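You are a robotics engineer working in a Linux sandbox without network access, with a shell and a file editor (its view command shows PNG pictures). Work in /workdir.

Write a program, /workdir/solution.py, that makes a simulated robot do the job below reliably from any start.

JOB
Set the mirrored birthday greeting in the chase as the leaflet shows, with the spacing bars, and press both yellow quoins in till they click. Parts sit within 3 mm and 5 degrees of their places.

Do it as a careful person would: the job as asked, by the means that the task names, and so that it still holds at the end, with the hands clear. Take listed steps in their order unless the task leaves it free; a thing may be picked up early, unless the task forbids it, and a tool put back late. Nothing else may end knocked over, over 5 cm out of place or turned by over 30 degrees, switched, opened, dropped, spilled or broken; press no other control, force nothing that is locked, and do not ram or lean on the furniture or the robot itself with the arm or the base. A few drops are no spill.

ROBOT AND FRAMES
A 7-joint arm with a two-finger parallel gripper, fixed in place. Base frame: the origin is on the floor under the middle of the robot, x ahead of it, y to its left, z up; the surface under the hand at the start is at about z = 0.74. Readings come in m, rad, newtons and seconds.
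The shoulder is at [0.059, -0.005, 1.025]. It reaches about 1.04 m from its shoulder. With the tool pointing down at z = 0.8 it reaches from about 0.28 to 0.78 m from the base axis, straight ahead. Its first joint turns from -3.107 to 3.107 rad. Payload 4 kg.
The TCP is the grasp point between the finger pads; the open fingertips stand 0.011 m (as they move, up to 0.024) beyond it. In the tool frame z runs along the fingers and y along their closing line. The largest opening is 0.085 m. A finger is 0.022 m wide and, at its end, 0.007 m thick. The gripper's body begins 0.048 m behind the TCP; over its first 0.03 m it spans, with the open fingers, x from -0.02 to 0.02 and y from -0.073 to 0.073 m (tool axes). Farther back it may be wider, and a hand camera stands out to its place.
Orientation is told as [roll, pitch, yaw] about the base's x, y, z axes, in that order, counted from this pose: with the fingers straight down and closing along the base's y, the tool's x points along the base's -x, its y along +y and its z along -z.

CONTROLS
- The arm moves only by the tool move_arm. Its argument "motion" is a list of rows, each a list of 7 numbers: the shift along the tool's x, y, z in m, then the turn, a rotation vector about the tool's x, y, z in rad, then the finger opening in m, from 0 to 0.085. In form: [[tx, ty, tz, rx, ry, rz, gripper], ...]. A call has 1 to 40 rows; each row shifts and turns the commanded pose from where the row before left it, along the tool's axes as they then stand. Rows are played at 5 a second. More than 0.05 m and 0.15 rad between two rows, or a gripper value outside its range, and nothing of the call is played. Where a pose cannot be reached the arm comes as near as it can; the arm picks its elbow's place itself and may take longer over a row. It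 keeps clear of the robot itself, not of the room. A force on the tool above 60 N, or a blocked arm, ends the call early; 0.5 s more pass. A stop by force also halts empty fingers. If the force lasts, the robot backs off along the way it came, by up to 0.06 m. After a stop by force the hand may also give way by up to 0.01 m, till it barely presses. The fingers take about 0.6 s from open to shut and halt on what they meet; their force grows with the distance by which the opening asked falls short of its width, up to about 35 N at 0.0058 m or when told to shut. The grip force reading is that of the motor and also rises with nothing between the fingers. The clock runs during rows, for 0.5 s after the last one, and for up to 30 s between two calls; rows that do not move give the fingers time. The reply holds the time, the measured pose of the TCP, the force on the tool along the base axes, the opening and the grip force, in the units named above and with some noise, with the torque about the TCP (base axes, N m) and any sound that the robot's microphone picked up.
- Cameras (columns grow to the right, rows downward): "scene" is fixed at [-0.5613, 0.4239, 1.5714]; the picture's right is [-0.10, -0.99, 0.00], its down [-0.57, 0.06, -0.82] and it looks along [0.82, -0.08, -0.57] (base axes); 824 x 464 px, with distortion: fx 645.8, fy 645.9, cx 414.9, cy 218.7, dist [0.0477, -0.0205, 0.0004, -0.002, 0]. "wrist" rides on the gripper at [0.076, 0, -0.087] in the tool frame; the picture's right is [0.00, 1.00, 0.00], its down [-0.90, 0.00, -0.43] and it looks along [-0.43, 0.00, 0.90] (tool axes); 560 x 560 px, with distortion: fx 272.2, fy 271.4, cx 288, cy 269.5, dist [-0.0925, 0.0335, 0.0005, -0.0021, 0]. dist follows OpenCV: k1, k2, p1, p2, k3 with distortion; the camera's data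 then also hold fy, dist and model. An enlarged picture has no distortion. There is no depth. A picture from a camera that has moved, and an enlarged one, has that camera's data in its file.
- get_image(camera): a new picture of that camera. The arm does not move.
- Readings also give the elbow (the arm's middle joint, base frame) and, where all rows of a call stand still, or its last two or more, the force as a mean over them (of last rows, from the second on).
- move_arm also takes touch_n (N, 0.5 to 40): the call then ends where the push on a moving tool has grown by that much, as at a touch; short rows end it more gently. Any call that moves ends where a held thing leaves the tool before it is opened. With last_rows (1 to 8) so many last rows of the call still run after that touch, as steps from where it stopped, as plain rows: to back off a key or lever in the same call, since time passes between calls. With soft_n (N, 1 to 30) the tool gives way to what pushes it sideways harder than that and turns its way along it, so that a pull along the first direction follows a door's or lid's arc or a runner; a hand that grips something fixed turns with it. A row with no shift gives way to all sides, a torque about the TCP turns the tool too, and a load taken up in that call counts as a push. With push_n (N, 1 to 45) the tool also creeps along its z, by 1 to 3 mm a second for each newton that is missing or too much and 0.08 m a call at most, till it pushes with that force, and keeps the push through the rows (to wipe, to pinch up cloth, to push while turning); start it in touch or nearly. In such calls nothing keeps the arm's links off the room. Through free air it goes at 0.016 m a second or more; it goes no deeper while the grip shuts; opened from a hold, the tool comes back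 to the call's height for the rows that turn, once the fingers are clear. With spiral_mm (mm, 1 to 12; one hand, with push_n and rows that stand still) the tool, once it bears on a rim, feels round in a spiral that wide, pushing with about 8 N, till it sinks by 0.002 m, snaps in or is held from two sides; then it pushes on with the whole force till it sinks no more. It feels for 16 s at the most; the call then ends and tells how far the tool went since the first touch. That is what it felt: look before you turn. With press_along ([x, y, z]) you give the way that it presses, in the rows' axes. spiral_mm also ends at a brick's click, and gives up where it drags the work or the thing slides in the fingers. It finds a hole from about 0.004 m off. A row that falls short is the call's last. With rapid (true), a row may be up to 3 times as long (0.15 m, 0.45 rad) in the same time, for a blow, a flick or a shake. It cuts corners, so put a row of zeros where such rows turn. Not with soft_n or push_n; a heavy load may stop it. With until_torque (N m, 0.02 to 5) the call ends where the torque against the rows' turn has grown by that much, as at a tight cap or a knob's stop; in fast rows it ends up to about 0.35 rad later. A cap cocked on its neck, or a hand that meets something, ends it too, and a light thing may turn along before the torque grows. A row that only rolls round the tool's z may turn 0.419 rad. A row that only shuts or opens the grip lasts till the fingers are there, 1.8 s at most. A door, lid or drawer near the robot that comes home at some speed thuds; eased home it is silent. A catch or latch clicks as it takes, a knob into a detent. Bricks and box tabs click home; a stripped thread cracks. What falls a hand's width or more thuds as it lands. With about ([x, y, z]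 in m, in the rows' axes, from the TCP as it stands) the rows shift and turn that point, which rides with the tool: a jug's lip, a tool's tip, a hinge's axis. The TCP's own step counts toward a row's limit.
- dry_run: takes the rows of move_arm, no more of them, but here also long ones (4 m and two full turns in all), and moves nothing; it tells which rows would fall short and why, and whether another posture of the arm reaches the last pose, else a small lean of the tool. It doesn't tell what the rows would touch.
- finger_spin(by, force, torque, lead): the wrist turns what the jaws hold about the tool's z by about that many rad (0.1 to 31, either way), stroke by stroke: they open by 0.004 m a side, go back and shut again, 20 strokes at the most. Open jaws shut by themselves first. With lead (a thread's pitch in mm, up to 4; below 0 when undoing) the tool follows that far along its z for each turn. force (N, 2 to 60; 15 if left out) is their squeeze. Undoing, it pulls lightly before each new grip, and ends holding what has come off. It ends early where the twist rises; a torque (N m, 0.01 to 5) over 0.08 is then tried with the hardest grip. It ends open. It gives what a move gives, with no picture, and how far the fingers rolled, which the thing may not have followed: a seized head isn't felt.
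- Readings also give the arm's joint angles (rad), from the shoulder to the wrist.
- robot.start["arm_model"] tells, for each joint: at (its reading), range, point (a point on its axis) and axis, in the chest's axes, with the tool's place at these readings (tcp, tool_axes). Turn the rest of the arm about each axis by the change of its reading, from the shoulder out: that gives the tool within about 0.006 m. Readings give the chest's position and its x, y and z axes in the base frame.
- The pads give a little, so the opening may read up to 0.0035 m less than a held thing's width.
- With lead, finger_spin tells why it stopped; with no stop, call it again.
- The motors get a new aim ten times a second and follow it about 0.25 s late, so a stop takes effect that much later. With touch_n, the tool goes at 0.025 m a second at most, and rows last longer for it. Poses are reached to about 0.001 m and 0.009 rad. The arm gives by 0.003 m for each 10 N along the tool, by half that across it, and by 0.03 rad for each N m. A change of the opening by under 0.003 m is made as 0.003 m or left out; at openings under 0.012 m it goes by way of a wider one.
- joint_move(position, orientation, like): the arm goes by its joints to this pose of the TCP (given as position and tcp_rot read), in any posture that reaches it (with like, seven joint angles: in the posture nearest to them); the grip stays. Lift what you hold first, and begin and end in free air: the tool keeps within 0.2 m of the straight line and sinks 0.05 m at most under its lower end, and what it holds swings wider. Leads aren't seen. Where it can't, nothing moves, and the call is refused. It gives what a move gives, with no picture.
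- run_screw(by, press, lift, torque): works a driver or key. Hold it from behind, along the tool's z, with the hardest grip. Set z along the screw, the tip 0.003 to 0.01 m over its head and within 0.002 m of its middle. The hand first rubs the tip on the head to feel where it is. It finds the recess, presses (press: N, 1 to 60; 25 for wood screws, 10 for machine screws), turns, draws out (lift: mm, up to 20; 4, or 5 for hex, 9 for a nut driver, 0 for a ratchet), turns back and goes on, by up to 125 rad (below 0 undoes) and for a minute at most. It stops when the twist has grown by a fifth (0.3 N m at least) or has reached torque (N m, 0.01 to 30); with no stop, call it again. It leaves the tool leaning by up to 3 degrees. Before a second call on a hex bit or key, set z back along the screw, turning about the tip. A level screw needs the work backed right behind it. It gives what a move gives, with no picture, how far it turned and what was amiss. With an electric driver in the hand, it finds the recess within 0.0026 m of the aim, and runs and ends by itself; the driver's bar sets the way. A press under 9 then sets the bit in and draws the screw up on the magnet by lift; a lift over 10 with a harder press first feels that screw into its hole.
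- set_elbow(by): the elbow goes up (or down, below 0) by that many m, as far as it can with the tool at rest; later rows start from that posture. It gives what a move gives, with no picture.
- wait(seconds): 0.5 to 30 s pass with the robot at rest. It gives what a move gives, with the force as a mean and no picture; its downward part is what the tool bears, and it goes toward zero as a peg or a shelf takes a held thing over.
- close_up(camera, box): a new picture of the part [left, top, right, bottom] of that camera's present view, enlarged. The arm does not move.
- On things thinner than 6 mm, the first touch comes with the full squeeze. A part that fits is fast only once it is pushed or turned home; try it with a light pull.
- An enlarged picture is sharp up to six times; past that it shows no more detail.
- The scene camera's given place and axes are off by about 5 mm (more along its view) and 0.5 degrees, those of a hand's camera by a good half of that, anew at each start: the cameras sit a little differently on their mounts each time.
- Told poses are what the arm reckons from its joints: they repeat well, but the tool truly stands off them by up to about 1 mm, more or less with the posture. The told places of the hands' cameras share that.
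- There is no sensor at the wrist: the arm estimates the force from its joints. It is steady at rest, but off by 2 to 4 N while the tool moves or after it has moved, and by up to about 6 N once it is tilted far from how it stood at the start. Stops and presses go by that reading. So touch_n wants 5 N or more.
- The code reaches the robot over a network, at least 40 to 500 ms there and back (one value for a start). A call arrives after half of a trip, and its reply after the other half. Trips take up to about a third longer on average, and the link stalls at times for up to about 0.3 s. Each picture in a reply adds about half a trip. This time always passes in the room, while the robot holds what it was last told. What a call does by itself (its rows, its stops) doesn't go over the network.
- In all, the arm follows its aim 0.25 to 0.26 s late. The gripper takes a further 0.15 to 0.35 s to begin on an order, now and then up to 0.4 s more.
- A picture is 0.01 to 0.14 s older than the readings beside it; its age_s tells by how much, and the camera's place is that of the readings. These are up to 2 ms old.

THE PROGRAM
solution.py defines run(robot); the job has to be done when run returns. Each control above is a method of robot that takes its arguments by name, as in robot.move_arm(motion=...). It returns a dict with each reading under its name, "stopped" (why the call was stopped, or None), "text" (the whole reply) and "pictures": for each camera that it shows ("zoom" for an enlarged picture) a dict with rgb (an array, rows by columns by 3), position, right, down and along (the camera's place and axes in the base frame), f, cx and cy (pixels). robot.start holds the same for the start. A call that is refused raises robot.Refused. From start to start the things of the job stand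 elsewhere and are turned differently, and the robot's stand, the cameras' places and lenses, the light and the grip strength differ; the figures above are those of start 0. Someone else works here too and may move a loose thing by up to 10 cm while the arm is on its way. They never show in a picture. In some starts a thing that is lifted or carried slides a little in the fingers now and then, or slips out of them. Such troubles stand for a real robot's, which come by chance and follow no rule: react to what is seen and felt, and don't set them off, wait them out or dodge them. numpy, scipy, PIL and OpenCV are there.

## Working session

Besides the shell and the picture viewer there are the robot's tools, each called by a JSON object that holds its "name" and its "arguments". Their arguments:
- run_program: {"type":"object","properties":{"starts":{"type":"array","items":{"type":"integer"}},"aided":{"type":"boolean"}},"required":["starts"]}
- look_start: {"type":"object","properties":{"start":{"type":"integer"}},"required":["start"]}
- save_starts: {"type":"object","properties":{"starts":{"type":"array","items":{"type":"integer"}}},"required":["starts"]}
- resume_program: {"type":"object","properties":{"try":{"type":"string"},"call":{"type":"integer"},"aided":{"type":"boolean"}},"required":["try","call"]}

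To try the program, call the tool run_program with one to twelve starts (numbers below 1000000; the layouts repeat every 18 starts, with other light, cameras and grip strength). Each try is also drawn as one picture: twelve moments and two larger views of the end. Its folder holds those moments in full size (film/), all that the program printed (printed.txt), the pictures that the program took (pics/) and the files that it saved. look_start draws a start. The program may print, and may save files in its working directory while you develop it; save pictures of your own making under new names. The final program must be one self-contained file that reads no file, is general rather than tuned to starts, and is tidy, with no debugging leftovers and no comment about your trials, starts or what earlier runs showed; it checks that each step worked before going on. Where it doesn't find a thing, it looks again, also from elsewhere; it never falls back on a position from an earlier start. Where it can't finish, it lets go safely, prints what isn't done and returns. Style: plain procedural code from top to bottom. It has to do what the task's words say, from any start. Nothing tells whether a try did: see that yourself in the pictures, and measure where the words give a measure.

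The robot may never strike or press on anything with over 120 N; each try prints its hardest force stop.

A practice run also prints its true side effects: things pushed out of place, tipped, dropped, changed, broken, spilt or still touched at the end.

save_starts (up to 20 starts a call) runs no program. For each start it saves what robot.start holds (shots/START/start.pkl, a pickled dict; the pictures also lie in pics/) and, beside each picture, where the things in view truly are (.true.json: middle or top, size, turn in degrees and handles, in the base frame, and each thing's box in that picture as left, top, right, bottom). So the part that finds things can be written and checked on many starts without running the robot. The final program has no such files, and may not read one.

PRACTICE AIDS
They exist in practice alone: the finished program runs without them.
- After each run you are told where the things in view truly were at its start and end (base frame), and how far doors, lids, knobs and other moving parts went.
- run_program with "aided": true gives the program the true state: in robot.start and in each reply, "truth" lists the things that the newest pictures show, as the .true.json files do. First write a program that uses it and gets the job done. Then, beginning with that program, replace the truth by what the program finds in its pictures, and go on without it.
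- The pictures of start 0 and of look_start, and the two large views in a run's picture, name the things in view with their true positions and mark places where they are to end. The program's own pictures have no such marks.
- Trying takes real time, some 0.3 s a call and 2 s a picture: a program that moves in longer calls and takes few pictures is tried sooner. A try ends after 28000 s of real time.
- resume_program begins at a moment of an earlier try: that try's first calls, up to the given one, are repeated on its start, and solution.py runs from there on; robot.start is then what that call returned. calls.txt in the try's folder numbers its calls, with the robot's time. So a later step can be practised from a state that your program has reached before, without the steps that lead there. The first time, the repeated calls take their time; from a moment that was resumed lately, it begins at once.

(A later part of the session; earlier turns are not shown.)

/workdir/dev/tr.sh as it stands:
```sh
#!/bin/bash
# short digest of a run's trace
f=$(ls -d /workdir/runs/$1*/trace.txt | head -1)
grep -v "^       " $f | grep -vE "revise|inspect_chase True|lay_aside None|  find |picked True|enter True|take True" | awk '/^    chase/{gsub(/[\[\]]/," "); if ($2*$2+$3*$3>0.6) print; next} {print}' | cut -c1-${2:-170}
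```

{"name": "run_program", "arguments": {"starts": [43,47,39,36]}}

```text
start 43: the program ran to its end; ended at 558 s after 264 calls; force stops 0; side effects: none; picture: runs/023_start43/film.png
truly, at the start (base frame, m): steel chase middle [0.492, -0.071, 0.75], turned -91.0 degrees; star block middle [0.344, -0.522, 0.752], turned -85.0 degrees; letter h block middle [0.504, 0.226, 0.761], turned -96.0 degrees; letter a block middle [0.402, 0.293, 0.761], turned -88.0 degrees; letter p block middle [0.576, 0.216, 0.761], turned -78.0 degrees; letter p block middle [0.306, -0.329, 0.752], turned 88.0 degrees; letter y block middle [0.573, 0.163, 0.761], turned -30.0 degrees; star block middle [0.506, 0.122, 0.761], turned -157.0 degrees; letter b block middle [0.568, 0.099, 0.761], turned -51.0 degrees; letter i block middle [0.484, 0.279, 0.761], turned -171.0 degrees; letter r block middle [0.314, -0.439, 0.752], turned -124.0 degrees; letter t block middle [0.55, 0.299, 0.761], turned 10.0 degrees; letter h block middle [0.629, 0.302, 0.752], turned -2.0 degrees; letter d block middle [0.41, -0.259, 0.761], turned -58.0 degrees; letter a block middle [0.434, 0.112, 0.761], turned 146.0 degrees; letter y block middle [0.45, 0.174, 0.761], turned 147.0 degrees
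truly, at the end (base frame, m): steel chase middle [0.492, -0.071, 0.75], turned -91.0 degrees; star block middle [0.344, -0.522, 0.752], turned -85.0 degrees; letter h block middle [0.528, -0.123, 0.758], turned -96.0 degrees; letter a block middle [0.402, 0.293, 0.761], turned -88.0 degrees; letter p block middle [0.576, 0.216, 0.761], turned -78.0 degrees; letter p block middle [0.306, -0.329, 0.752], turned 88.0 degrees; letter y block middle [0.573, 0.163, 0.761], turned -30.0 degrees; star block middle [0.53, -0.155, 0.758], turned -91.0 degrees; letter b block middle [0.568, 0.099, 0.761], turned -51.0 degrees; letter i block middle [0.484, 0.279, 0.761], turned -171.0 degrees; letter r block middle [0.314, -0.439, 0.752], turned -124.0 degrees; letter t block middle [0.55, 0.299, 0.761], turned 10.0 degrees; letter h block middle [0.629, 0.302, 0.752], turned -2.0 degrees; letter d block middle [0.41, -0.259, 0.761], turned -58.0 degrees; letter a block middle [0.434, 0.112, 0.761], turned 146.0 degrees; letter y block middle [0.45, 0.174, 0.761], turned 147.0 degrees
Not done: letter H, letter A, letter P, letter P, letter Y, star block, brown bar, letter B, letter I, letter R, letter T, letter H, letter D, letter A, letter Y, red bar, silver bar, quoin, quoin.
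steps 19 calls 264 views 67 cpu 31

start 47: the program ran to its end; ended at 2201 s after 1043 calls; force stops 0; side effects: none; picture: runs/023_start47/film.png
truly, at the start (base frame, m): steel chase middle [0.543, 0.301, 0.75], turned -43.0 degrees; star block middle [0.796, 0.021, 0.761], turned 107.0 degrees; letter h block middle [0.281, 0.539, 0.761], turned -74.0 degrees; letter a block middle [0.237, 0.506, 0.761], turned 55.0 degrees; letter p block middle [0.376, 0.397, 0.761], turned 33.0 degrees; letter p block middle [0.678, -0.082, 0.752], turned -60.0 degrees; letter y block middle [0.303, 0.407, 0.761], turned -48.0 degrees; star block middle [0.47, 0.443, 0.761], turned -29.0 degrees; letter b block middle [0.436, 0.596, 0.751], turned -51.0 degrees; letter i block middle [0.234, 0.383, 0.752], turned 107.0 degrees; letter r block middle [0.791, -0.07, 0.752], turned -50.0 degrees; letter t block middle [0.177, 0.441, 0.752], turned -93.0 degrees; letter h block middle [0.366, 0.617, 0.761], turned -111.0 degrees; letter d block middle [0.688, 0.223, 0.758], turned -86.0 degrees; letter a block middle [0.346, 0.364, 0.761], turned -44.0 degrees; letter y block middle [0.404, 0.462, 0.761], turned -145.0 degrees
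truly, at the end (base frame, m): steel chase middle [0.543, 0.301, 0.75], turned -43.0 degrees; star block middle [0.522, 0.375, 0.758], turned -43.0 degrees; letter h block middle [0.611, 0.291, 0.758], turned -43.0 degrees; letter a block middle [0.593, 0.309, 0.758], turned -43.0 degrees; letter p block middle [0.575, 0.325, 0.758], turned -43.0 degrees; letter p block middle [0.56, 0.339, 0.758], turned -43.0 degrees; letter y block middle [0.543, 0.356, 0.758], turned -43.0 degrees; star block middle [0.631, 0.273, 0.758], turned -43.0 degrees; letter b block middle [0.436, 0.596, 0.751], turned -51.0 degrees; letter i block middle [0.234, 0.383, 0.752], turned 107.0 degrees; letter r block middle [0.791, -0.07, 0.752], turned -50.0 degrees; letter t block middle [0.177, 0.441, 0.752], turned -93.0 degrees; letter h block middle [0.366, 0.617, 0.761], turned -111.0 degrees; letter d block middle [0.688, 0.223, 0.758], turned -86.0 degrees; letter a block middle [0.346, 0.364, 0.761], turned -44.0 degrees; letter y block middle [0.404, 0.462, 0.761], turned -145.0 degrees
Not done: letter B, letter I, letter R, letter T, letter H, letter D, letter A, letter Y, red bar, silver bar, quoin, quoin.
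steps 45 calls 1043 views 347 cpu 139

start 39: the program ran to its end; ended at 1643 s after 733 calls; force stops 0; side effects: none; picture: runs/023_start39/film.png
truly, at the start (base frame, m): steel chase middle [0.425, 0.381, 0.75], turned 34.0 degrees; star block middle [0.502, 0.018, 0.752], turned -26.0 degrees; letter h block middle [0.158, 0.572, 0.761], turned -48.0 degrees; letter a block middle [0.098, 0.585, 0.761], turned 29.0 degrees; letter p block middle [0.136, 0.449, 0.761], turned -145.0 degrees; letter p block middle [0.539, -0.015, 0.752], turned -56.0 degrees; letter y block middle [0.261, 0.573, 0.761], turned 28.0 degrees; star block middle [0.286, 0.633, 0.757], turned 19.0 degrees; letter b block middle [0.321, 0.528, 0.761], turned 158.0 degrees; letter i block middle [0.086, 0.489, 0.761], turned 15.0 degrees; letter r block middle [0.602, 0.002, 0.761], turned 46.0 degrees; letter t block middle [0.129, 0.528, 0.761], turned -148.0 degrees; letter h block middle [0.133, 0.677, 0.761], turned -11.0 degrees; letter d block middle [0.461, 0.163, 0.761], turned 51.0 degrees; letter a block middle [0.186, 0.477, 0.761], turned -180.0 degrees; letter y block middle [0.217, 0.647, 0.761], turned -39.0 degrees
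truly, at the end (base frame, m): steel chase middle [0.425, 0.381, 0.75], turned 34.0 degrees; star block middle [0.348, 0.377, 0.758], turned 34.0 degrees; letter h block middle [0.449, 0.446, 0.758], turned 34.0 degrees; letter a block middle [0.428, 0.432, 0.758], turned 34.0 degrees; letter p block middle [0.408, 0.418, 0.758], turned 34.0 degrees; letter p block middle [0.391, 0.406, 0.758], turned 34.0 degrees; letter y block middle [0.371, 0.393, 0.758], turned 34.0 degrees; star block middle [0.471, 0.461, 0.758], turned 34.0 degrees; letter b block middle [0.502, 0.423, 0.758], turned 34.0 degrees; letter i block middle [0.488, 0.414, 0.758], turned 34.0 degrees; letter r block middle [0.473, 0.404, 0.758], turned 34.0 degrees; letter t block middle [0.456, 0.392, 0.758], turned 34.0 degrees; letter h block middle [0.438, 0.379, 0.758], turned 34.0 degrees; letter d block middle [0.417, 0.366, 0.758], turned 34.0 degrees; letter a block middle [0.396, 0.351, 0.758], turned 34.0 degrees; letter y block middle [0.374, 0.336, 0.758], turned 34.0 degrees
Not done: silver bar, quoin, quoin.
steps 46 calls 733 views 180 cpu 67

start 36: the program ran to its end; ended at 1625 s after 755 calls; force stops 0; side effects: none; picture: runs/023_start36/film.png
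truly, at the start (base frame, m): steel chase middle [0.548, 0.291, 0.75], turned -151.0 degrees; star block middle [0.733, -0.144, 0.752], turned 148.0 degrees; letter h block middle [0.305, 0.55, 0.761], turned -32.0 degrees; letter a block middle [0.257, 0.374, 0.757], turned 6.0 degrees; letter p block middle [0.217, 0.527, 0.761], turned 13.0 degrees; letter p block middle [0.616, 0.016, 0.757], turned -176.0 degrees; letter y block middle [0.346, 0.439, 0.761], turned 148.0 degrees; star block middle [0.435, 0.407, 0.761], turned -79.0 degrees; letter b block middle [0.414, 0.486, 0.761], turned -25.0 degrees; letter i block middle [0.185, 0.426, 0.746], turned 41.0 degrees; letter r block middle [0.775, -0.07, 0.758], turned 3.0 degrees; letter t block middle [0.292, 0.46, 0.761], turned -66.0 degrees; letter h block middle [0.366, 0.62, 0.761], turned 60.0 degrees; letter d block middle [0.825, 0.005, 0.761], turned 51.0 degrees; letter a block middle [0.4, 0.54, 0.761], turned 140.0 degrees; letter y block middle [0.499, 0.509, 0.757], turned 175.0 degrees
truly, at the end (base frame, m): steel chase middle [0.605, 0.324, 0.75], turned -152.0 degrees; star block middle [0.55, 0.249, 0.758], turned -152.0 degrees; letter h block middle [0.574, 0.262, 0.758], turned -152.0 degrees; letter a block middle [0.257, 0.374, 0.757], turned 6.0 degrees; letter p block middle [0.618, 0.286, 0.758], turned -152.0 degrees; letter p block middle [0.636, 0.296, 0.758], turned -152.0 degrees; letter y block middle [0.657, 0.307, 0.758], turned -152.0 degrees; star block middle [0.687, 0.323, 0.758], turned -152.0 degrees; letter b block middle [0.524, 0.29, 0.758], turned -152.0 degrees; letter i block middle [0.403, 0.458, 0.755], turned -143.0 degrees; letter r block middle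 [0.775, -0.07, 0.758], turned 3.0 degrees; letter t block middle [0.292, 0.46, 0.761], turned -66.0 degrees; letter h block middle [0.366, 0.62, 0.761], turned 60.0 degrees; letter d block middle [0.825, 0.005, 0.761], turned 51.0 degrees; letter a block middle [0.597, 0.274, 0.758], turned -152.0 degrees; letter y block middle [0.499, 0.509, 0.757], turned 175.0 degrees
Not done: star block, brown bar, letter I, letter R, letter T, letter H, letter D, letter A, letter Y, red bar, silver bar, quoin, quoin.
steps 37 calls 755 views 221 cpu 87
```

```bash
cd /workdir/dev; ./tr.sh 023_start43 | head -70; echo; cat /workdir/runs/023_start43/printed.txt
```

```text
  gauge (np.True_, np.float64(0.7398240791870128), array([-1.16,  0.34,  4.54]), array([ 0.49, -0.07,  0.75]))
STEP 0 call 58 slot 0 * None None cpu 15
  examine *:0.87 at(505.9,121.0,20.1) y-156.9 t0
  pick *:0.87 at(505.9,121.0,20.1) y-156.9 t0 lean 0 w 36 open 54 askew 0 tip [0.  0.  0.5]
    load 27 True shift [-0.38 -0.31  0.26] turn [ 0.01  0.28 -0.16]
STEP 1 call 78 slot 0 * *:1.01 in(76.6,27.5,6.5) y-0.1 t0 [ -6.97 -12.08  -0.  ] cpu 16
  push_for (0, array([76.56, -3.96,  4.  ]), array([ 0.  , 15.36, -0.  ]), -90)
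  push_for (0, array([48.06, 39.6 ,  4.  ]), array([10.24,  0.  , -0.  ]), -180)
STEP 2 call 90 slot 1 H None None cpu 17
  examine H:0.86 at(503.9,225.3,20.2) y-96.4 t1
  pick H:0.86 at(503.9,225.3,20.2) y-96.4 t1 lean 1 w 36 open 54 askew 0 tip [0.  0.  0.5]
    load 34 True shift [-0.46 -0.19  0.09] turn [-0.    0.04  0.03]
STEP 3 call 110 slot 1 H H:0.93 in(49.4,27.9,6.5) y0.0 t0 [ -7.1  -11.67   0.  ] cpu 19
  push_for (0, array([49.42, -3.56,  4.  ]), array([ 0.  , 14.96, -0.  ]), -90)
  push_for (0, array([23.92, 39.6 ,  4.  ]), array([10.38,  0.  , -0.  ]), -180)
STEP 4 call 122 slot 1 H H:1.03 in(54.0,39.9,6.5) y-0.1 t0 [-2.5   0.26  0.  ] cpu 20
  push_for (0, array([28.54, 39.89,  4.  ]), array([ 5.76,  0.  , -0.  ]), -180)
STEP 5 call 130 slot 0 * *:1.08 in(82.2,39.3,6.5) y-2.3 t0 [-2.08 -0.95  0.  ] cpu 20
  push_for None
  drag_for None
  push_for (0, array([50.41,  4.4 ,  4.  ]), array([ 0.,  7., -0.]), -90)
  push_for (0, array([24.91, 39.6 ,  4.  ]), array([ 9.39,  0.  , -0.  ]), -180)
STEP 6 call 142 slot 1 H H:0.78 in(49.3,38.5,6.5) y5.6 t0 [-9.02 -2.38 -0.05] cpu 22
  push_for (0, array([49.29,  5.52,  4.  ]), array([0.  , 5.88, 0.  ]), -90)
  push_for (0, array([23.79, 39.6 ,  4.  ]), array([10.51,  0.  , -0.  ]), -180)
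STEP 7 call 154 slot 1 H H:1.02 in(52.9,36.4,6.5) y5.3 t0 [-5.35 -4.35  0.  ] cpu 22
  push_for (0, array([52.87,  3.44,  4.  ]), array([ 0.  ,  7.96, -0.  ]), -90)
  push_for (0, array([27.37, 39.6 ,  4.  ]), array([ 6.93,  0.  , -0.  ]), -180)
STEP 8 call 167 slot 1 H H:1.00 in(53.6,39.3,6.5) y-1.9 t0 [-3.52 -0.7   0.  ] cpu 23
  push_for (0, array([28.08, 39.31,  4.  ]), array([ 6.22,  0.  , -0.  ]), -180)
STEP 9 call 175 slot 1 H H:0.78 in(49.2,37.7,7.1) y4.2 t1 [-8.66 -2.92  0.43] cpu 24
  push_for (0, array([49.19,  4.71,  4.  ]), array([0.  , 6.69, 0.  ]), -90)
  push_for (0, array([23.69, 39.6 ,  4.  ]), array([10.61,  0.  , -0.  ]), -180)
STEP 10 call 187 slot 1 H H:0.74 in(50.4,37.2,7.1) y-13.4 t1 [-10.64  -5.78   0.27] cpu 25
  push_for (0, array([48.43,  4.23,  4.  ]), array([0.  , 7.17, 0.  ]), -90)
  push_for (0, array([24.93, 39.6 ,  4.  ]), array([ 9.37,  0.  , -0.  ]), -180)
STEP 11 call 198 slot 1 H H:0.98 in(48.6,39.8,6.5) y0.0 t0 [-7.91  0.23  0.  ] cpu 25
  push_for (0, array([23.09, 39.83,  4.  ]), array([11.21,  0.  , -0.  ]), -180)
STEP 12 call 206 slot 1 H H:1.04 in(54.0,39.6,6.5) y-0.7 t0 [-2.72 -0.18  0.  ] cpu 26
  push_for (0, array([28.49, 39.57,  4.  ]), array([5.81, 0.  , 0.  ]), -180)
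STEP 13 call 214 slot 1 H H:0.79 in(50.6,37.3,7.1) y4.1 t0 [-7.26 -3.27  0.45] cpu 27
  push_for (0, array([50.56,  4.31,  4.  ]), array([ 0.  ,  7.09, -0.  ]), -90)
  push_for (0, array([25.06, 39.6 ,  4.  ]), array([9.24, 0.  , 0.  ]), -180)
STEP 14 call 227 slot 1 H H:0.99 in(51.3,39.7,6.5) y-0.3 t0 [-5.25  0.02  0.  ] cpu 28
  push_for (0, array([25.83, 39.67,  4.  ]), array([8.47, 0.  , 0.  ]), -180)
STEP 15 call 235 slot 1 H H:0.81 in(51.0,39.6,6.8) y-1.0 t0 [-5.86 -0.24  0.23] cpu 29
  push_for (0, array([25.54, 39.6 ,  4.  ]), array([ 8.76,  0.  , -0.  ]), -180)
STEP 16 call 243 slot 0 * *:1.07 in(81.4,36.9,6.5) y3.8 t0 [-3.33 -3.71  0.  ] cpu 30
  push_for (0, array([81.39,  3.92,  4.  ]), array([ 0.  ,  7.48, -0.  ]), -90)
STEP 17 call 251 slot 1 H H:0.96 in(47.0,38.1,6.5) y5.5 t0 [-11.24  -2.76   0.  ] cpu 30
  push_for (0, array([47.04,  5.08,  4.  ]), array([ 0.  ,  6.32, -0.  ]), -90)
  push_for (0, array([21.54, 39.6 ,  4.  ]), array([12.76,  0.  , -0.  ]), -180)
STEP 18 call 263 slot 1 H H:0.78 in(50.8,37.1,6.8) y-5.5 t1 [-7.46 -3.84 -0.01] cpu 31
PRINT Not done: letter H, letter A, letter P, letter P, letter Y, star block, brown bar, letter B, letter I, letter R, letter T, letter H, letter D, letter A, letter Y, r
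PRINT steps 19 calls 264 views 67 cpu 31

Not done: letter H, letter A, letter P, letter P, letter Y, star block, brown bar, letter B, letter I, letter R, letter T, letter H, letter D, letter A, letter Y, red bar, silver bar, quoin, quoin.
steps 19 calls 264 views 67 cpu 31
```

View /workdir/runs/023_start43/film.png

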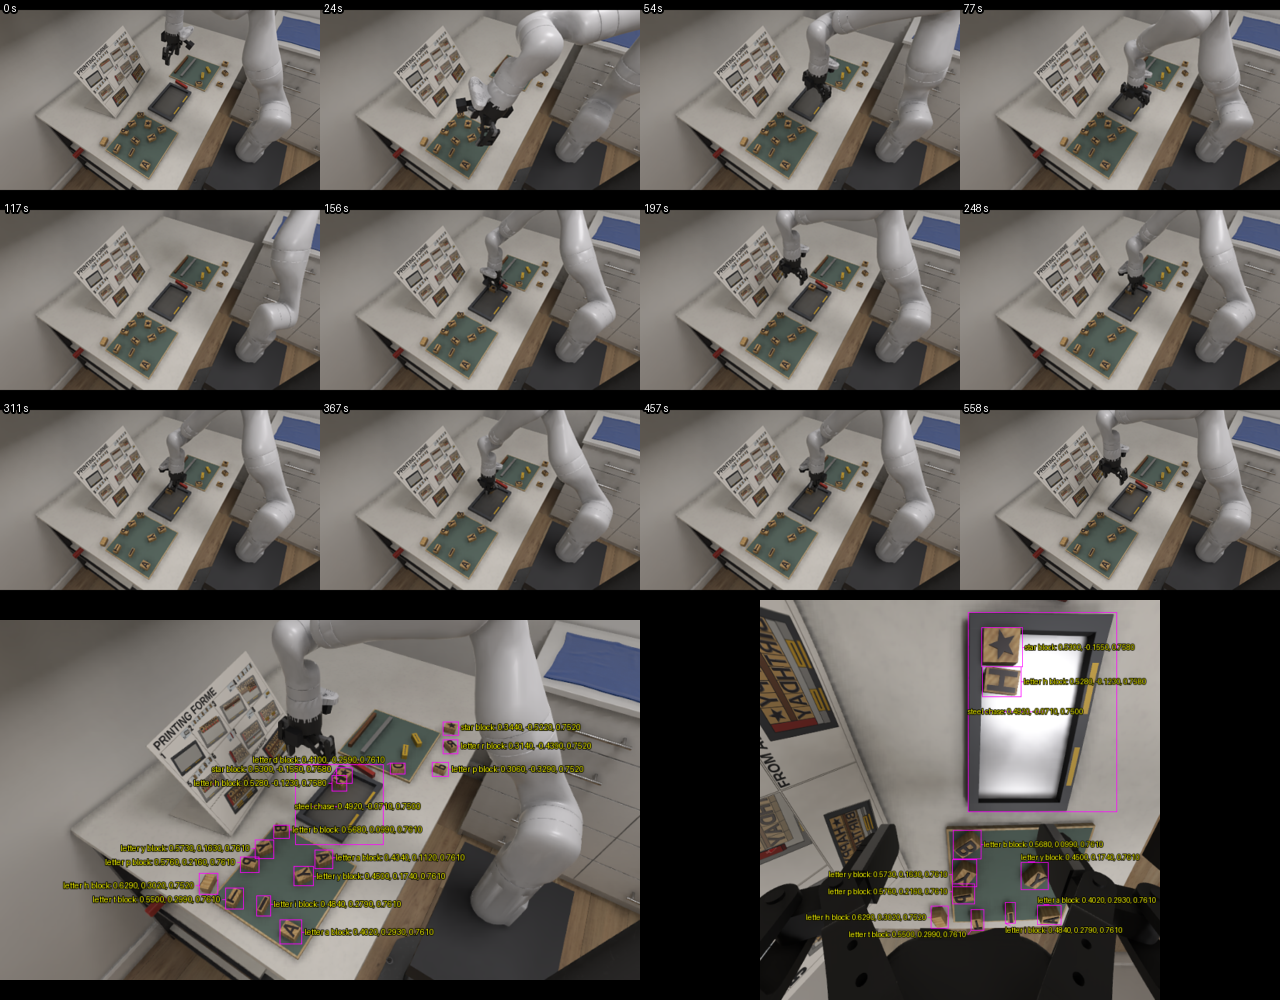

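```bash
cd /workdir/dev && awk '/^STEP 1 /,/^STEP 9 /' /workdir/runs/023_start43/trace.txt | cut -c1-210
```

```text
STEP 1 call 78 slot 0 * *:1.01 in(76.6,27.5,6.5) y-0.1 t0 [ -6.97 -12.08  -0.  ] cpu 16
  push_for (0, array([76.56, -3.96,  4.  ]), array([ 0.  , 15.36, -0.  ]), -90)
       79 move 15 t 174.7 p [76.7 -4.3 49.2] F [-0.2, -1.0, -0.6] w 0.0 j [-0.18  0.18]  
       80 move 9 touch_n=7 t 177.1 p [75.9 -4.1 23.4] F [-0.7, 0.6, -1.6] w 0.0 j [-0.16  0.16]  
       81 move 12 t 180.1 p [76.1  9.5 23.4] F [0.9, 0.1, -1.4] w 0.0 j [-0.16  0.16]  
       82 move 6 t 181.8 p [76.4  9.2 64. ] F [-0.6, -0.5, -2.6] w 0.0 j [-0.2   0.16]  
  push_for (0, array([48.06, 39.6 ,  4.  ]), array([10.24,  0.  , -0.  ]), -180)
       83 move 15 t 185.5 p [48.3 39.3 49.6] F [0.6, 1.2, -2.0] w 0.0 j [ 0.25 -1.13]  
       84 move 9 touch_n=7 t 187.8 p [47.8 39.  24.8] F [0.5, 0.9, -1.1] w 0.0 j [ 0.23 -1.12]  
       85 move 10 t 190.4 p [56.7 39.7 24.7] F [0.6, 1.2, -1.9] w 0.0 j [ 0.23 -1.1 ]  
       86 move 5 t 191.9 p [56.8 39.1 64.3] F [-1.0, -0.4, -2.5] w 0.0 j [ 0.26 -1.12]  
       87 move 11 t 194.7 p [417.3 -25.1 912.8] F [0.4, -0.8, -1.8] w 0.0851 j [ 0.32 -1.39]  
       89 move 10 t 197.4 p [567.  -27.2 912.6] F [-1.0, -0.5, -2.0] w 0.0851 j [ 0.27 -1.39]  
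    chase [0.18 0.1 ] -0.01
    revise [30, 31] 0.27 0.7s 20 > 20 *:1.06 in(83.3,39.9,6.5) y0.1 t0
  inspect_chase True
STEP 2 call 90 slot 1 H None None cpu 17
       91 move 27 t 204.3 p [574.6 163.3 857.4] F [0.7, -0.6, -1.3] w 0.0851 j [-0.51  0.84]  
       92 set_ 0 t 205.8 p [574.5 163.  857. ] F [1.0, 0.2, -1.9] w 0.0851 j [-0.1   1.09]  
       94 move 10 t 208.6 p [421.5 179.3 857.7] F [1.4, -0.4, -2.3] w 0.0851 j [-0.13  0.91]  
    revise [32, 33] 0.14 0.2s 20 > 20 H:0.86 at(503.9,225.3,20.2) y-96.4 t1
  examine H:0.86 at(503.9,225.3,20.2) y-96.4 t1
  find H:0.86 at(503.9,225.3,20.2) y-96.4 t1
  pick H:0.86 at(503.9,225.3,20.2) y-96.4 t1 lean 1 w 36 open 54 askew 0 tip [0.  0.  0.5]
       96 move 7 t 210.9 p [503.5 225.6 796.3] F [-0.4, 0.4, -1.9] w 0.0542 j [-0.09  0.91]  
       97 move 5 touch_n=7 t 212.5 p [503.5 225.9 783.7] F [-0.5, 0.5, -1.0] w 0.0542 j [-0.09  0.91]  
       98 move 3 t 214.2 p [503.5 225.6 783.8] F [-0.5, 0.5, -0.9] w 0.036 j [-0.09  0.91]  
       99 move 6 t 216.0 p [503.  225.2 824.2] F [-0.2, 0.8, -2.7] w 0.036 j [-0.1   0.92]  
  picked True
  take True
       100 move 15 t 219.6 p [49.8 27.5 56.8] F [0.8, -0.2, -1.5] w 0.036 j [-0.16  1.68]  
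    load 34 True shift [-0.46 -0.19  0.09] turn [-0.    0.04  0.03]
    chase [-0.19 -0.18] 0.00
       102 move 1 t 220.7 p [49.2 28.2 57.1] F [0.3, -0.5, -1.9] w 0.036 j [-0.16  1.68]  
       103 move 14 touch_n=9 t 224.1 p [48.7 27.8 31.1] F [0.9, -0.1, 0.1] w 0.036 j [-0.15  1.67]  
       104 move 3 t 225.6 p [48.7 27.8 31.1] F [0.9, -0.2, -0.5] w 0.0427 j [-0.15  1.67]  
       105 move 4 t 227.0 p [48.7 28.3 62.6] F [-0.2, 0.1, -2.5] w 0.0427 j [-0.17  1.68]  
  enter True
  lay_aside None
       106 move 28 t 233.2 p [417.3 -25.4 913.6] F [0.0, 0.0, -1.6] w 0.0851 j [ 0.74 -1.19]  
       108 move 10 t 235.9 p [567.2 -27.7 912.8] F [-0.8, -0.3, -0.5] w 0.0851 j [ 0.66 -1.18]  
       109 set_ 0 t 237.6 p [567.1 -27.7 913.1] F [-0.4, -0.2, -0.5] w 0.0851 j [ 0.24 -1.4 ]  
    chase [0.04 0.08] -0.00
    revise [35, 36] 0.27 0.5s 20 > 20 *:1.02 in(83.3,39.8,6.5) y0.0 t0 | H:0.93 in(49.4,27.9,6.5) y0.0 t0
  inspect_chase True
STEP 3 call 110 slot 1 H H:0.93 in(49.4,27.9,6.5) y0.0 t0 [ -7.1  -11.67   0.  ] cpu 19
  push_for (0, array([49.42, -3.56,  4.  ]), array([ 0.  , 14.96, -0.  ]), -90)
       111 move 15 t 242.6 p [48.6 -4.1 50.3] F [-0.2, -0.4, -1.4] w 0.0 j [-0.15  0.11]  
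       112 move 9 touch_n=7 t 245.0 p [49.1 -3.3 24.1] F [-1.1, 0.6, -2.2] w 0.0 j [-0.14  0.1 ]  
       113 move 12 t 247.9 p [49.1 10.9 24.1] F [-1.5, 0.7, -1.9] w 0.0 j [-0.14  0.11]  
       114 move 6 t 249.7 p [49.6 10.5 64.7] F [0.3, -0.3, -1.6] w 0.0 j [-0.16  0.12]  
  push_for (0, array([23.92, 39.6 ,  4.  ]), array([10.38,  0.  , -0.  ]), -180)
       115 move 15 t 253.3 p [24.1 39.7 50.9] F [-0.1, -0.2, -0.7] w 0.0 j [ 0.26 -1.17]  
       116 move 9 touch_n=7 t 255.7 p [23.8 39.6 24.1] F [0.0, 0.4, -1.1] w 0.0 j [ 0.24 -1.15]  
       117 move 10 t 258.2 p [32.6 39.5 24.2] F [0.1, 0.8, -1.5] w 0.0 j [ 0.24 -1.13]  
       118 move 6 t 260.0 p [32.3 40.1 64.7] F [-0.9, 1.2, -2.4] w 0.0 j [ 0.27 -1.15]  
       119 move 11 t 262.8 p [417.1 -25.1 912.6] F [-0.4, -0.4, -1.7] w 0.0851 j [ 0.33 -1.38]  
       121 move 10 t 265.5 p [567.9 -27.1 912.7] F [-0.2, -0.3, -1.6] w 0.0851 j [ 0.31 -1.37]  
    chase [ 0.16 -0.06] -0.01
    revise [37, 38] 0.27 0.6s 20 > 20 *:1.09 in(83.5,39.9,6.5) y-0.0 t0 | H:1.03 in(54.0,39.9,6.5) y-0.1 t0
  inspect_chase True
STEP 4 call 122 slot 1 H H:1.03 in(54.0,39.9,6.5) y-0.1 t0 [-2.5   0.26  0.  ] cpu 20
  push_for (0, array([28.54, 39.89,  4.  ]), array([ 5.76,  0.  , -0.  ]), -180)
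       123 move 7 t 268.2 p [28.9 39.7 50.1] F [0.6, 0.6, -1.1] w 0.0 j [ 0.25 -1.17]  
       124 move 9 touch_n=7 t 270.6 p [28.2 40.3 23.5] F [0.1, -0.2, -0.7] w 0.0 j [ 0.23 -1.16]  
       125 move 7 t 272.5 p [32.3 39.8 24.1] F [-0.1, 1.4, -2.1] w 0.0 j [ 0.23 -1.15]  
       126 move 6 t 274.3 p [32.4 40.5 64.9] F [-0.2, 0.2, -1.5] w 0.0 j [ 0.26 -1.17]  
       127 move 11 t 277.1 p [416.5 -25.4 912.2] F [0.0, -0.4, -2.4] w 0.0851 j [ 0.32 -1.38]  
       129 move 10 t 279.8 p [567.  -28.  912.5] F [-0.2, 1.7, -1.5] w 0.0851 j [ 0.3  -1.37]  
    chase [-0.12  0.2 ] 0.00
    revise [39, 40] 0.27 0.7s 20 > 20 *:1.08 in(82.2,39.3,6.5) y-2.3 t0 | H:0.79 in(50.4,37.4,6.8) y3.7 t0
  inspect_chase True
STEP 5 call 130 slot 0 * *:1.08 in(82.2,39.3,6.5) y-2.3 t0 [-2.08 -0.95  0.  ] cpu 20
  push_for None
  drag_for None
  push_for (0, array([50.41,  4.4 ,  4.  ]), array([ 0.,  7., -0.]), -90)
       131 move 15 t 284.3 p [49.8  4.1 49.6] F [0.3, 0.2, -1.2] w 0.0 j [-0.12  0.16]  
       132 move 9 touch_n=7 t 286.6 p [50.3  4.3 23.8] F [0.5, 0.3, -1.3] w 0.0 j [-0.1   0.16]  
       133 move 8 t 288.8 p [50.9  9.8 24.6] F [0.1, 0.1, -1.3] w 0.0 j [-0.1   0.15]  
       134 move 5 t 290.4 p [50.8  9.8 64.4] F [-1.1, 0.2, -2.5] w 0.0 j [-0.11  0.16]  
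  push_for (0, array([24.91, 39.6 ,  4.  ]), array([ 9.39,  0.  , -0.  ]), -180)
       135 move 15 t 294.0 p [24.9 39.7 50.4] F [-0.7, -0.5, -1.1] w 0.0 j [ 0.3  -1.12]  
       136 move 9 touch_n=7 t 296.4 p [24.9 39.6 24.8] F [0.3, 0.7, -0.4] w 0.0 j [ 0.28 -1.11]  
       137 move 9 t 298.7 p [32.3 39.9 24.3] F [0.2, 1.6, -1.0] w 0.0 j [ 0.29 -1.11]  
       138 move 6 t 300.6 p [32.2 39.9 65. ] F [-0.9, 0.6, -1.8] w 0.0 j [ 0.32 -1.13]  
       139 move 11 t 303.3 p [417.  -25.1 912.8] F [1.6, 0.4, -1.5] w 0.0851 j [ 0.39 -1.35]  
       141 move 10 t 306.0 p [567.3 -27.9 913. ] F [-0.2, 0.4, -1.8] w 0.0851 j [ 0.37 -1.33]  
    chase [ 0.01 -0.3 ] 0.00
    revise [41, 42] 0.27 0.9s 20 > 20 *:1.12 in(83.1,39.8,6.5) y-0.1 t0 | H:0.78 in(49.3,38.5,6.5) y5.6 t0
  inspect_chase True
STEP 6 call 142 slot 1 H H:0.78 in(49.3,38.5,6.5) y5.6 t0 [-9.02 -2.38 -0.05] cpu 22
  push_for (0, array([49.29,  5.52,  4.  ]), array([0.  , 5.88, 0.  ]), -90)
       143 move 15 t 310.6 p [49.3  5.1 50.4] F [-0.8, 0.6, -1.0] w 0.0 j [-0.06  0.2 ]  
       144 move 9 touch_n=7 t 313.1 p [49.3  5.4 24.1] F [0.6, 0.1, -1.9] w 0.0 j [-0.05  0.2 ]  
       145 move 7 t 315.0 p [49.6 10.1 24.7] F [0.0, -1.0, -1.1] w 0.0 j [-0.05  0.2 ]  
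       146 move 5 t 316.6 p [49.4  9.9 64.8] F [-0.9, 0.9, -1.9] w 0.0 j [-0.06  0.2 ]  
  push_for (0, array([23.79, 39.6 ,  4.  ]), array([10.51,  0.  , -0.  ]), -180)
       147 move 15 t 320.2 p [23.9 39.  50.9] F [0.8, 0.1, -1.1] w 0.0 j [ 0.35 -1.09]  
       148 move 9 touch_n=7 t 322.6 p [23.7 39.4 24.2] F [-1.0, -0.2, -1.3] w 0.0 j [ 0.33 -1.07]  
       149 move 10 t 325.1 p [32.7 39.8 24.1] F [0.4, 3.5, -0.2] w 0.0 j [ 0.33 -1.06]  
       150 move 6 t 326.9 p [33.5 40.4 65.2] F [-1.5, 0.7, -2.1] w 0.0 j [ 0.36 -1.09]  
       151 move 11 t 329.6 p [416.5 -25.2 912.9] F [0.5, -0.4, -1.8] w 0.0851 j [ 0.45 -1.33]  
       153 move 10 t 332.4 p [567.  -27.3 912.3] F [-0.7, 0.0, -0.9] w 0.0851 j [ 0.42 -1.32]  
    chase [-0.03  0.06] -0.02
    revise [43, 44] 0.27 0.5s 20 > 20 *:1.09 in(83.3,39.7,6.5) y0.1 t0 | H:1.02 in(52.9,36.4,6.5) y5.3 t0
  inspect_chase True
STEP 7 call 154 slot 1 H H:1.02 in(52.9,36.4,6.5) y5.3 t0 [-5.35 -4.35  0.  ] cpu 22
  push_for (0, array([52.87,  3.44,  4.  ]), array([ 0.  ,  7.96, -0.  ]), -90)
       155 move 15 t 336.6 p [53.7  3.4 50.1] F [-0.2, 0.4, -2.1] w 0.0 j [-0.03  0.25]  
       156 move 9 touch_n=7 t 338.9 p [52.9  3.8 24.1] F [0.3, -0.5, -1.0] w 0.0 j [-0.02  0.25]  
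       157 move 8 t 341.1 p [52.4  9.8 24. ] F [0.4, 0.3, -0.9] w 0.0 j [-0.02  0.24]  
       158 move 6 t 342.9 p [52.3 10.3 64.1] F [-0.3, 0.9, -1.7] w 0.0 j [-0.03  0.24]  
  push_for (0, array([27.37, 39.6 ,  4.  ]), array([ 6.93,  0.  , -0.  ]), -180)
       159 move 15 t 346.5 p [27.3 40.3 50.5] F [0.7, 1.5, -1.3] w 0.0 j [ 0.4  -1.04]  
       160 set_ 0 t 347.7 p [27.4 39.8 50.2] F [0.1, 1.6, -2.0] w 0.0 j [ 0.24 -1.16]  
       161 move 9 touch_n=7 t 350.0 p [27.2 40.2 24. ] F [-1.1, 0.5, 0.0] w 0.0 j [ 0.23 -1.15]  
       162 move 8 t 352.2 p [32.5 39.4 23.9] F [-0.3, 2.4, 0.2] w 0.0 j [ 0.24 -1.15]  
       163 move 6 t 354.1 p [32.6 39.3 64.3] F [0.2, -0.6, -2.3] w 0.0 j [ 0.26 -1.17]  
       164 move 11 t 356.9 p [417.5 -24.1 912.6] F [-0.1, -0.3, -1.2] w 0.0851 j [ 0.32 -1.38]  
       166 move 10 t 359.6 p [567.1 -27.6 912.4] F [-0.2, 0.5, -2.9] w 0.0851 j [ 0.3  -1.37]  
    chase [0.08 0.11] 0.02
    revise [45, 46] 0.27 0.5s 20 > 20 *:1.03 in(83.4,39.4,6.5) y-0.2 t0 | H:1.00 in(53.6,39.3,6.5) y-1.9 t0
  inspect_chase True
STEP 8 call 167 slot 1 H H:1.00 in(53.6,39.3,6.5) y-1.9 t0 [-3.52 -0.7   0.  ] cpu 23
  push_for (0, array([28.08, 39.31,  4.  ]), array([ 6.22,  0.  , -0.  ]), -180)
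       168 move 7 t 362.3 p [28.2 40.3 50.1] F [-0.6, 0.4, -1.0] w 0.0 j [ 0.24 -1.18]  
       169 move 9 touch_n=7 t 364.7 p [27.8 39.4 24.2] F [0.3, 0.1, -0.7] w 0.0 j [ 0.22 -1.16]  
       170 move 8 t 366.9 p [32.4 40.  24.2] F [-0.1, 0.9, -0.5] w 0.0 j [ 0.22 -1.15]  
       171 move 6 t 368.8 p [32.7 40.3 64.7] F [-0.3, 0.0, -1.5] w 0.0 j [ 0.25 -1.16]  
       172 move 11 t 371.6 p [417.3 -24.9 912.3] F [0.7, -0.5, -0.8] w 0.0851 j [ 0.31 -1.39]  
       174 move 10 t 374.2 p [567.4 -28.  912.9] F [-0.8, 0.4, -1.7] w 0.0851 j [ 0.3  -1.38]  
    chase [-0.05  0.13] -0.02
    revise [47, 48] 0.27 0.7s 20 > 20 *:1.07 in(83.3,39.6,6.5) y0.0 t0 | H:0.78 in(49.2,37.7,7.1) y4.2 t1
  inspect_chase True
STEP 9 call 175 slot 1 H H:0.78 in(49.2,37.7,7.1) y4.2 t1 [-8.66 -2.92  0.43] cpu 24
```

```bash
cd /workdir/dev && ./tr.sh 023_start39 | awk '/^STEP 3[3-9]/{p=1} p' | cut -c1-200
```

```text
STEP 33 call 545 slot 11 T T:0.83 in(31.1,-8.8,7.6) y-0.6 t2 [-1.05 -0.53  0.56] cpu 44
  push_for None
  drag_for None
  examine D:0.81 at(460.7,163.2,20.1) y51.4 t1
  pick D:0.81 at(460.7,163.2,20.1) y51.4 t1 lean 1 w 36 open 54 askew 0 tip [0.  0.  0.5]
    load 135 True shift [-0.51 -0.47 -0.06] turn [-0.01 -0.35  0.  ]
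STEP 34 call 563 slot 13 D D:0.90 in(-21.7,-20.4,6.5) y0.2 t0 [ -6.78 -12.02  -0.01] cpu 45
  push_for (0, array([-21.73, -47.88,  16.49]), array([-0.  , 15.28,  0.  ]), 180)
  push_for (0, array([-47.73,  -8.4 ,   3.99]), array([10.03, -0.  ,  0.  ]), 180)
STEP 35 call 580 slot 11 T T:0.96 in(29.3,-8.6,6.5) y-2.4 t0 [-3.   -0.58 -0.01] cpu 49
  push_for None
  drag_for None
  push_for None
  drag_for None
  push_for (0, array([-24.93, -42.51,   3.99]), array([-0.  ,  5.91,  0.  ]), -90)
  push_for (0, array([-50.93,  -8.4 ,   3.99]), array([13.23, -0.  ,  0.  ]), 180)
STEP 36 call 594 slot 14 A None None cpu 50
  examine A:0.85 at(185.7,478.0,20.4) y-179.5 t0
  pick A:0.85 at(185.7,478.0,20.4) y-179.5 t0 lean 0 w 36 open 54 askew 0 tip [0.  0.  0.5]
    load 146 True shift [-0.34 -0.79  0.6 ] turn [ 0.    0.46 -0.07]
STEP 37 call 614 slot 14 A A:0.86 in(-47.7,-20.4,6.5) y0.1 t0 [ -6.7  -12.04  -0.01] cpu 51
  push_for (0, array([-47.66, -47.92,  16.49]), array([-0.  , 15.32,  0.  ]), 180)
  push_for (0, array([-74.66,  -8.4 ,   3.99]), array([ 9.96, -0.  ,  0.  ]), 180)
STEP 38 call 626 slot 15 Y None None cpu 52
  examine Y:0.90 at(216.8,647.7,19.9) y-39.1 t0
  pick Y:0.90 at(216.8,647.7,19.9) y-39.1 t0 lean 0 w 36 open 54 askew 0 tip [0.  0.  0.5]
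    load 153 True shift [ 1.54 -0.9   0.97] turn [-0.01  0.73  0.08]
STEP 39 call 645 slot 15 Y Y:0.87 in(-74.3,-20.5,6.5) y0.3 t0 [ -6.87 -12.19  -0.01] cpu 53
  push_for (0, array([-74.26, -48.01,  16.49]), array([-0.  , 15.41,  0.  ]), 180)
  push_for (0, array([-100.76,   -8.4 ,   16.49]), array([10.06, -0.  ,  0.  ]), 180)
STEP 40 call 657 slot 16 red bar None None cpu 54
  examine red:0.81 at(537.5,197.9,15.9) y44.9 t1
  pick red:0.81 at(537.5,197.9,15.9) y44.9 t1 lean 1 w 16 open 34 askew 0 tip [ 0. 38. -1.]
    load 160 True shift [ 1.27 -0.01  0.27] turn [-0.   -1.14 -0.2 ]
    load 161 True shift [ 0.41  0.14 -1.35] turn [-0.    1.64 -0.05]
STEP 41 call 677 slot 16 red bar red:0.96 in(-89.7,-3.6,3.0) y179.5 t0 [ -0.52 -19.24  -0.02] cpu 57
  push_for (0.055, array([-82.75, -82.57,   9.49]), array([-0.  , 14.67,  0.  ]), 180)
STEP 42 call 685 slot 16 red bar red:0.95 in(-89.7,9.6,3.0) y179.8 t0 [-0.18 -6.02 -0.02] cpu 59
  push_for (0, array([-89.66, -44.9 ,   9.49]), array([-0. ,  8.3,  0. ]), -90)
STEP 43 call 693 slot 17 silver bar None None cpu 59
  examine sil:0.88 at(629.5,188.1,15.6) y134.1 t0
  pick sil:0.88 at(629.5,188.1,15.6) y134.1 t0 lean 0 w 14 open 32 askew 0 tip [ 0.  0. -1.]
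    load 170 True shift [ 0.87 -0.13 -0.53] turn [-0.   -0.18  0.15]
    load 171 True shift [ 0.12 -0.41  0.05] turn [-0.   -0.24 -0.08]
STEP 44 call 713 slot 17 silver bar sil:1.06 in(0.8,-47.8,3.0) y179.7 t0 [  0.75 -14.99  -0.02] cpu 61
  push_for None
  drag_for 0.007427267797773632
STEP 45 call 727 slot 17 silver bar None None cpu 64
  examine sil:1.07 in(0.5,-40.7,3.0) y176.0 t0
  take None
PRINT Not done: silver bar, quoin, quoin.
PRINT steps 46 calls 733 views 180 cpu 67
```

```bash
cd /workdir/dev && ./tr.sh 023_start47 190 | grep -vE "push_for|drag_for" | head -150
```

```text
  gauge (np.True_, np.float64(0.7399166617747777), array([-2.02,  2.73,  0.49]), array([0.54, 0.3 , 0.75]))
STEP 0 call 62 slot 0 * None None cpu 14
  examine *:0.80 at(471.2,443.4,20.2) y-29.1 t1
  pick *:0.80 at(471.2,443.4,20.2) y-29.1 t1 lean 1 w 36 open 54 askew 0 tip [0.  0.  0.5]
    load 27 True shift [-0.5   0.21  1.05] turn [0.   1.71 0.05]
    chase  0.77 0.36  0.01
STEP 1 call 80 slot 0 * *:0.93 in(77.0,27.8,6.5) y-0.5 t0 [ -6.64 -11.95   0.  ] cpu 15
STEP 2 call 92 slot 1 H None None cpu 16
  examine H:0.91 at(282.5,539.0,20.0) y-74.4 t0
  pick H:0.91 at(282.5,539.0,20.0) y-74.4 t0 lean 0 w 36 open 48 askew 0 tip [0.  0.  0.5]
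    load 34 True shift [-0.41 -0.04  1.07] turn [ 0.01  0.05 -0.06]
STEP 3 call 113 slot 1 H H:0.88 in(49.0,28.1,6.5) y-0.2 t0 [ -7.55 -11.5   -0.  ] cpu 17
STEP 4 call 125 slot 1 H H:0.98 in(55.1,39.6,6.5) y-0.0 t0 [-1.39 -0.04 -0.  ] cpu 17
STEP 5 call 133 slot 1 H H:0.72 in(47.6,37.5,7.3) y11.0 t0 [-12.63  -4.7    0.69] cpu 18
STEP 6 call 145 slot 1 H H:1.03 in(54.7,39.5,6.5) y0.2 t0 [-1.87 -0.16 -0.  ] cpu 19
STEP 7 call 153 slot 2 A None None cpu 19
  examine A:0.85 at(238.0,505.8,19.6) y55.3 t0
  pick A:0.85 at(238.0,505.8,19.6) y55.3 t0 lean 0 w 36 open 54 askew 0 tip [0.  0.  0.5]
    load 47 True shift [-0.89 -0.16  0.43] turn [-0.    0.77  0.12]
STEP 8 call 171 slot 2 A A:0.84 in(24.3,27.9,6.5) y0.5 t0 [ -6.87 -11.86  -0.  ] cpu 20
STEP 9 call 184 slot 2 A A:0.75 in(20.4,38.7,7.1) y-2.5 t1 [-11.49  -1.52   0.42] cpu 21
STEP 10 call 202 slot 1 H H:0.90 in(54.9,37.6,6.5) y0.0 t0 [-1.59 -1.97 -0.  ] cpu 23
STEP 11 call 212 slot 2 A None None cpu 24
  examine A:0.92 in(14.7,36.6,6.5) y7.6 t0
  pick A:0.92 in(14.7,36.6,6.5) y7.6 t0 lean 9 w 36 open 54 askew 0.15 tip [0.  0.  5.5]
    load 60 True shift [-0.37 -0.18  0.43] turn [-0.04  0.65  0.82]
STEP 12 call 230 slot 2 A A:0.92 in(24.8,27.7,6.5) y1.1 t0 [ -6.51 -12.13  -0.  ] cpu 26
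STEP 13 call 242 slot 2 A A:0.76 in(24.4,39.1,7.3) y0.5 t1 [-6.87 -0.75  0.52] cpu 26
STEP 14 call 250 slot 2 A A:0.71 in(25.3,38.1,7.7) y2.1 t1 [-6.35 -2.12  0.95] cpu 27
STEP 15 call 262 slot 2 A A:0.95 in(29.2,40.0,6.5) y-0.1 t0 [-1.81  0.34 -0.  ] cpu 27
STEP 16 call 270 slot 2 A A:0.78 in(21.5,39.6,7.6) y0.2 t0 [-9.66 -0.1   0.92] cpu 28
STEP 17 call 278 slot 2 A A:0.77 in(23.8,38.9,7.2) y2.3 t1 [-8.08 -1.29  0.49] cpu 29
STEP 18 call 286 slot 2 A A:1.01 in(26.8,39.5,6.5) y-0.9 t0 [-4.44 -0.33 -0.  ] cpu 29
STEP 19 call 294 slot 3 P None None cpu 29
  examine P:0.82 at(377.3,397.5,19.7) y33.2 t0
  pick P:0.82 at(377.3,397.5,19.7) y33.2 t0 lean 0 w 36 open 54 askew 0 tip [0.  0.  0.5]
    load 79 True shift [-0.22 -0.28  0.46] turn [-0.01  0.44  0.13]
STEP 20 call 312 slot 3 P P:0.83 in(0.4,27.1,6.5) y-0.4 t0 [ -6.79 -12.61  -0.  ] cpu 31
STEP 21 call 325 slot 3 P P:0.76 in(-1.1,38.2,7.0) y-5.2 t0 [-9.78 -2.48  0.31] cpu 32
STEP 22 call 337 slot 4 P None None cpu 32
  examine H:0.89 at(366.7,617.3,19.9) y-111.2 t0
  examine P:0.71 at(679.4,-83.2,11.2) y-59.6 t0
  pick P:0.71 at(679.4,-83.2,11.2) y-59.6 t0 lean 0 w 36 open 54 askew 0 tip [0.  0.  0.5]
    load 90 True shift [-0.16  0.24  0.27] turn [ 0.    0.83 -0.03]
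STEP 23 call 360 slot 4 P P:0.92 in(-21.0,28.7,6.5) y0.0 t0 [ -6.98 -10.91  -0.  ] cpu 34
STEP 24 call 372 slot 3 P P:0.93 in(3.2,39.5,6.5) y1.8 t0 [-4.33 -0.39 -0.  ] cpu 35
STEP 25 call 384 slot 5 Y None None cpu 36
  examine Y:0.86 at(304.6,406.9,20.3) y-48.0 t0
  pick Y:0.86 at(304.6,406.9,20.3) y-48.0 t0 lean 0 w 36 open 54 askew 0 tip [0.  0.  0.5]
    load 99 True shift [0.44 0.03 2.89] turn [-0.01 -1.25  0.2 ]
STEP 26 call 405 slot 5 Y Y:0.86 in(-44.3,27.5,6.5) y0.5 t0 [ -6.99 -12.17  -0.  ] cpu 37
STEP 27 call 423 slot 4 P P:0.92 in(-18.5,37.9,6.5) y1.9 t0 [-5.14 -2.02 -0.  ] cpu 39
STEP 28 call 432 slot 4 P P:1.00 in(-18.4,40.0,6.5) y0.3 t0 [-4.5   0.31 -0.  ] cpu 40
  examine Y:0.98 in(-49.5,34.8,6.5) y-13.8 t0
  pick Y:0.98 in(-49.5,34.8,6.5) y-13.8 t0 lean 0 w 36 open 54 askew 0 tip [0.  0.  5.5]
    load 110 True shift [-1.28  0.01 -0.24] turn [-0.    0.45  0.01]
STEP 29 call 453 slot 3 P P:0.97 in(5.0,39.7,6.5) y-0.5 t0 [-2.21 -0.01 -0.  ] cpu 42
STEP 30 call 465 slot 4 P P:1.01 in(-17.1,39.1,6.5) y0.3 t0 [-3.23 -0.58 -0.  ] cpu 43
STEP 31 call 473 slot 5 Y Y:0.89 in(-51.2,37.5,6.5) y-5.5 t0 [-15.49  -3.43  -0.  ] cpu 44
STEP 32 call 490 slot 5 Y None None cpu 46
  examine Y:0.94 in(-55.4,36.7,6.5) y-9.7 t0
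  pick Y:0.94 in(-55.4,36.7,6.5) y-9.7 t0 lean 15 w 26 open 32 askew 0 tip [ 0.  -4.   5.5]
    load 123 True shift [0.14 0.7  0.07] turn [0.01 0.67 0.09]
STEP 33 call 509 slot 5 Y Y:0.86 in(-45.6,27.6,6.5) y0.3 t0 [ -8.2  -12.05  -0.  ] cpu 48
STEP 34 call 521 slot 3 P P:0.97 in(3.7,39.6,6.5) y1.6 t0 [-3.77 -0.35 -0.  ] cpu 49
STEP 35 call 533 slot 6 * None None cpu 50
  examine *:0.83 at(797.4,20.7,19.9) y106.8 t0
  pick *:0.83 at(797.4,20.7,19.9) y106.8 t0 lean 30 w 36 open 54 askew 0 tip [0. 0. 4.]
    load 132 True shift [ 0.28  0.25 -1.29] turn [ 0.01  0.55 -0.07]
STEP 36 call 552 slot 6 * *:0.85 in(-72.4,27.5,6.5) y0.5 t0 [ -7.02 -12.27  -0.  ] cpu 51
STEP 37 call 564 slot 6 * *:0.68 in(-68.7,39.6,7.8) y0.1 t0 [-3.29 -0.11  1.26] cpu 51
STEP 38 call 572 slot 7 brown bar None None cpu 52
  examine bro:0.67 at(809.7,153.2,15.6) y135.9 t0
  pick bro:0.67 at(809.7,153.2,15.6) y135.9 t0 lean 15 w 12 open 30 askew 0 tip [20.   0.   0.5]
    load 141 True shift [ 0.55  0.13 -0.44] turn [ 0.01 -0.17  0.14]
    load 142 True shift [-4.32  0.15  0.67] turn [0.   1.22 0.06]
STEP 39 call 592 slot 6 * *:0.92 in(-66.7,39.8,6.5) y0.3 t0 [-1.34  0.12 -0.  ] cpu 54
STEP 40 call 600 slot 6 * *:0.87 in(-70.2,39.2,6.5) y-0.5 t0 [-4.8  -0.47 -0.  ] cpu 55
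STEP 41 call 608 slot 6 * *:0.74 in(-76.0,39.3,7.6) y-1.7 t1 [-11.27  -0.84   0.67] cpu 56
STEP 42 call 616 slot 6 * *:0.91 in(-71.6,38.5,6.5) y0.4 t0 [-6.18 -1.25 -0.  ] cpu 57
STEP 43 call 624 slot 7 brown bar bro:0.38 in(5.4,-1.0,2.9) y179.8 t3 [ -3.64 -17.2   -0.6 ] cpu 58
STEP 44 call 636 slot 8 B None None cpu 59
  examine P:0.69 at(435.9,594.9,11.7) y-128.5 t91
  examine R:0.70 at(792.1,-70.3,11.4) y-49.9 t0
  examine I:0.71 at(235.3,382.9,11.0) y107.4 t0
  examine Y:0.83 at(405.1,461.8,19.8) y-144.8 t0
  examine D:0.76 at(689.0,222.6,17.7) y-86.6 t21
  examine T:0.75 at(177.8,441.1,11.0) y-93.4 t3
  examine H:0.84 at(366.6,617.4,19.8) y-111.1 t0
  examine A:0.85 at(347.1,364.4,19.8) y-44.0 t0
  examine None
  examine None
  examine None
  examine None
  examine None
  examine None
  examine None
  examine None
  examine None
  examine None
  examine None
  examine None
  examine None
  examine None
  examine None
  examine None
  examine None
  examine None
  examine None
  examine None
  examine None
  examine None
  examine None
  examine None
  examine None
  examine None
  examine None
  examine None
  examine None
  examine None
PRINT Not done: letter B, letter I, letter R, letter T, letter H, letter D, letter A, letter Y, red bar, silver bar, quoin, quoin.
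PRINT steps 45 calls 1043 views 347 cpu 139
```

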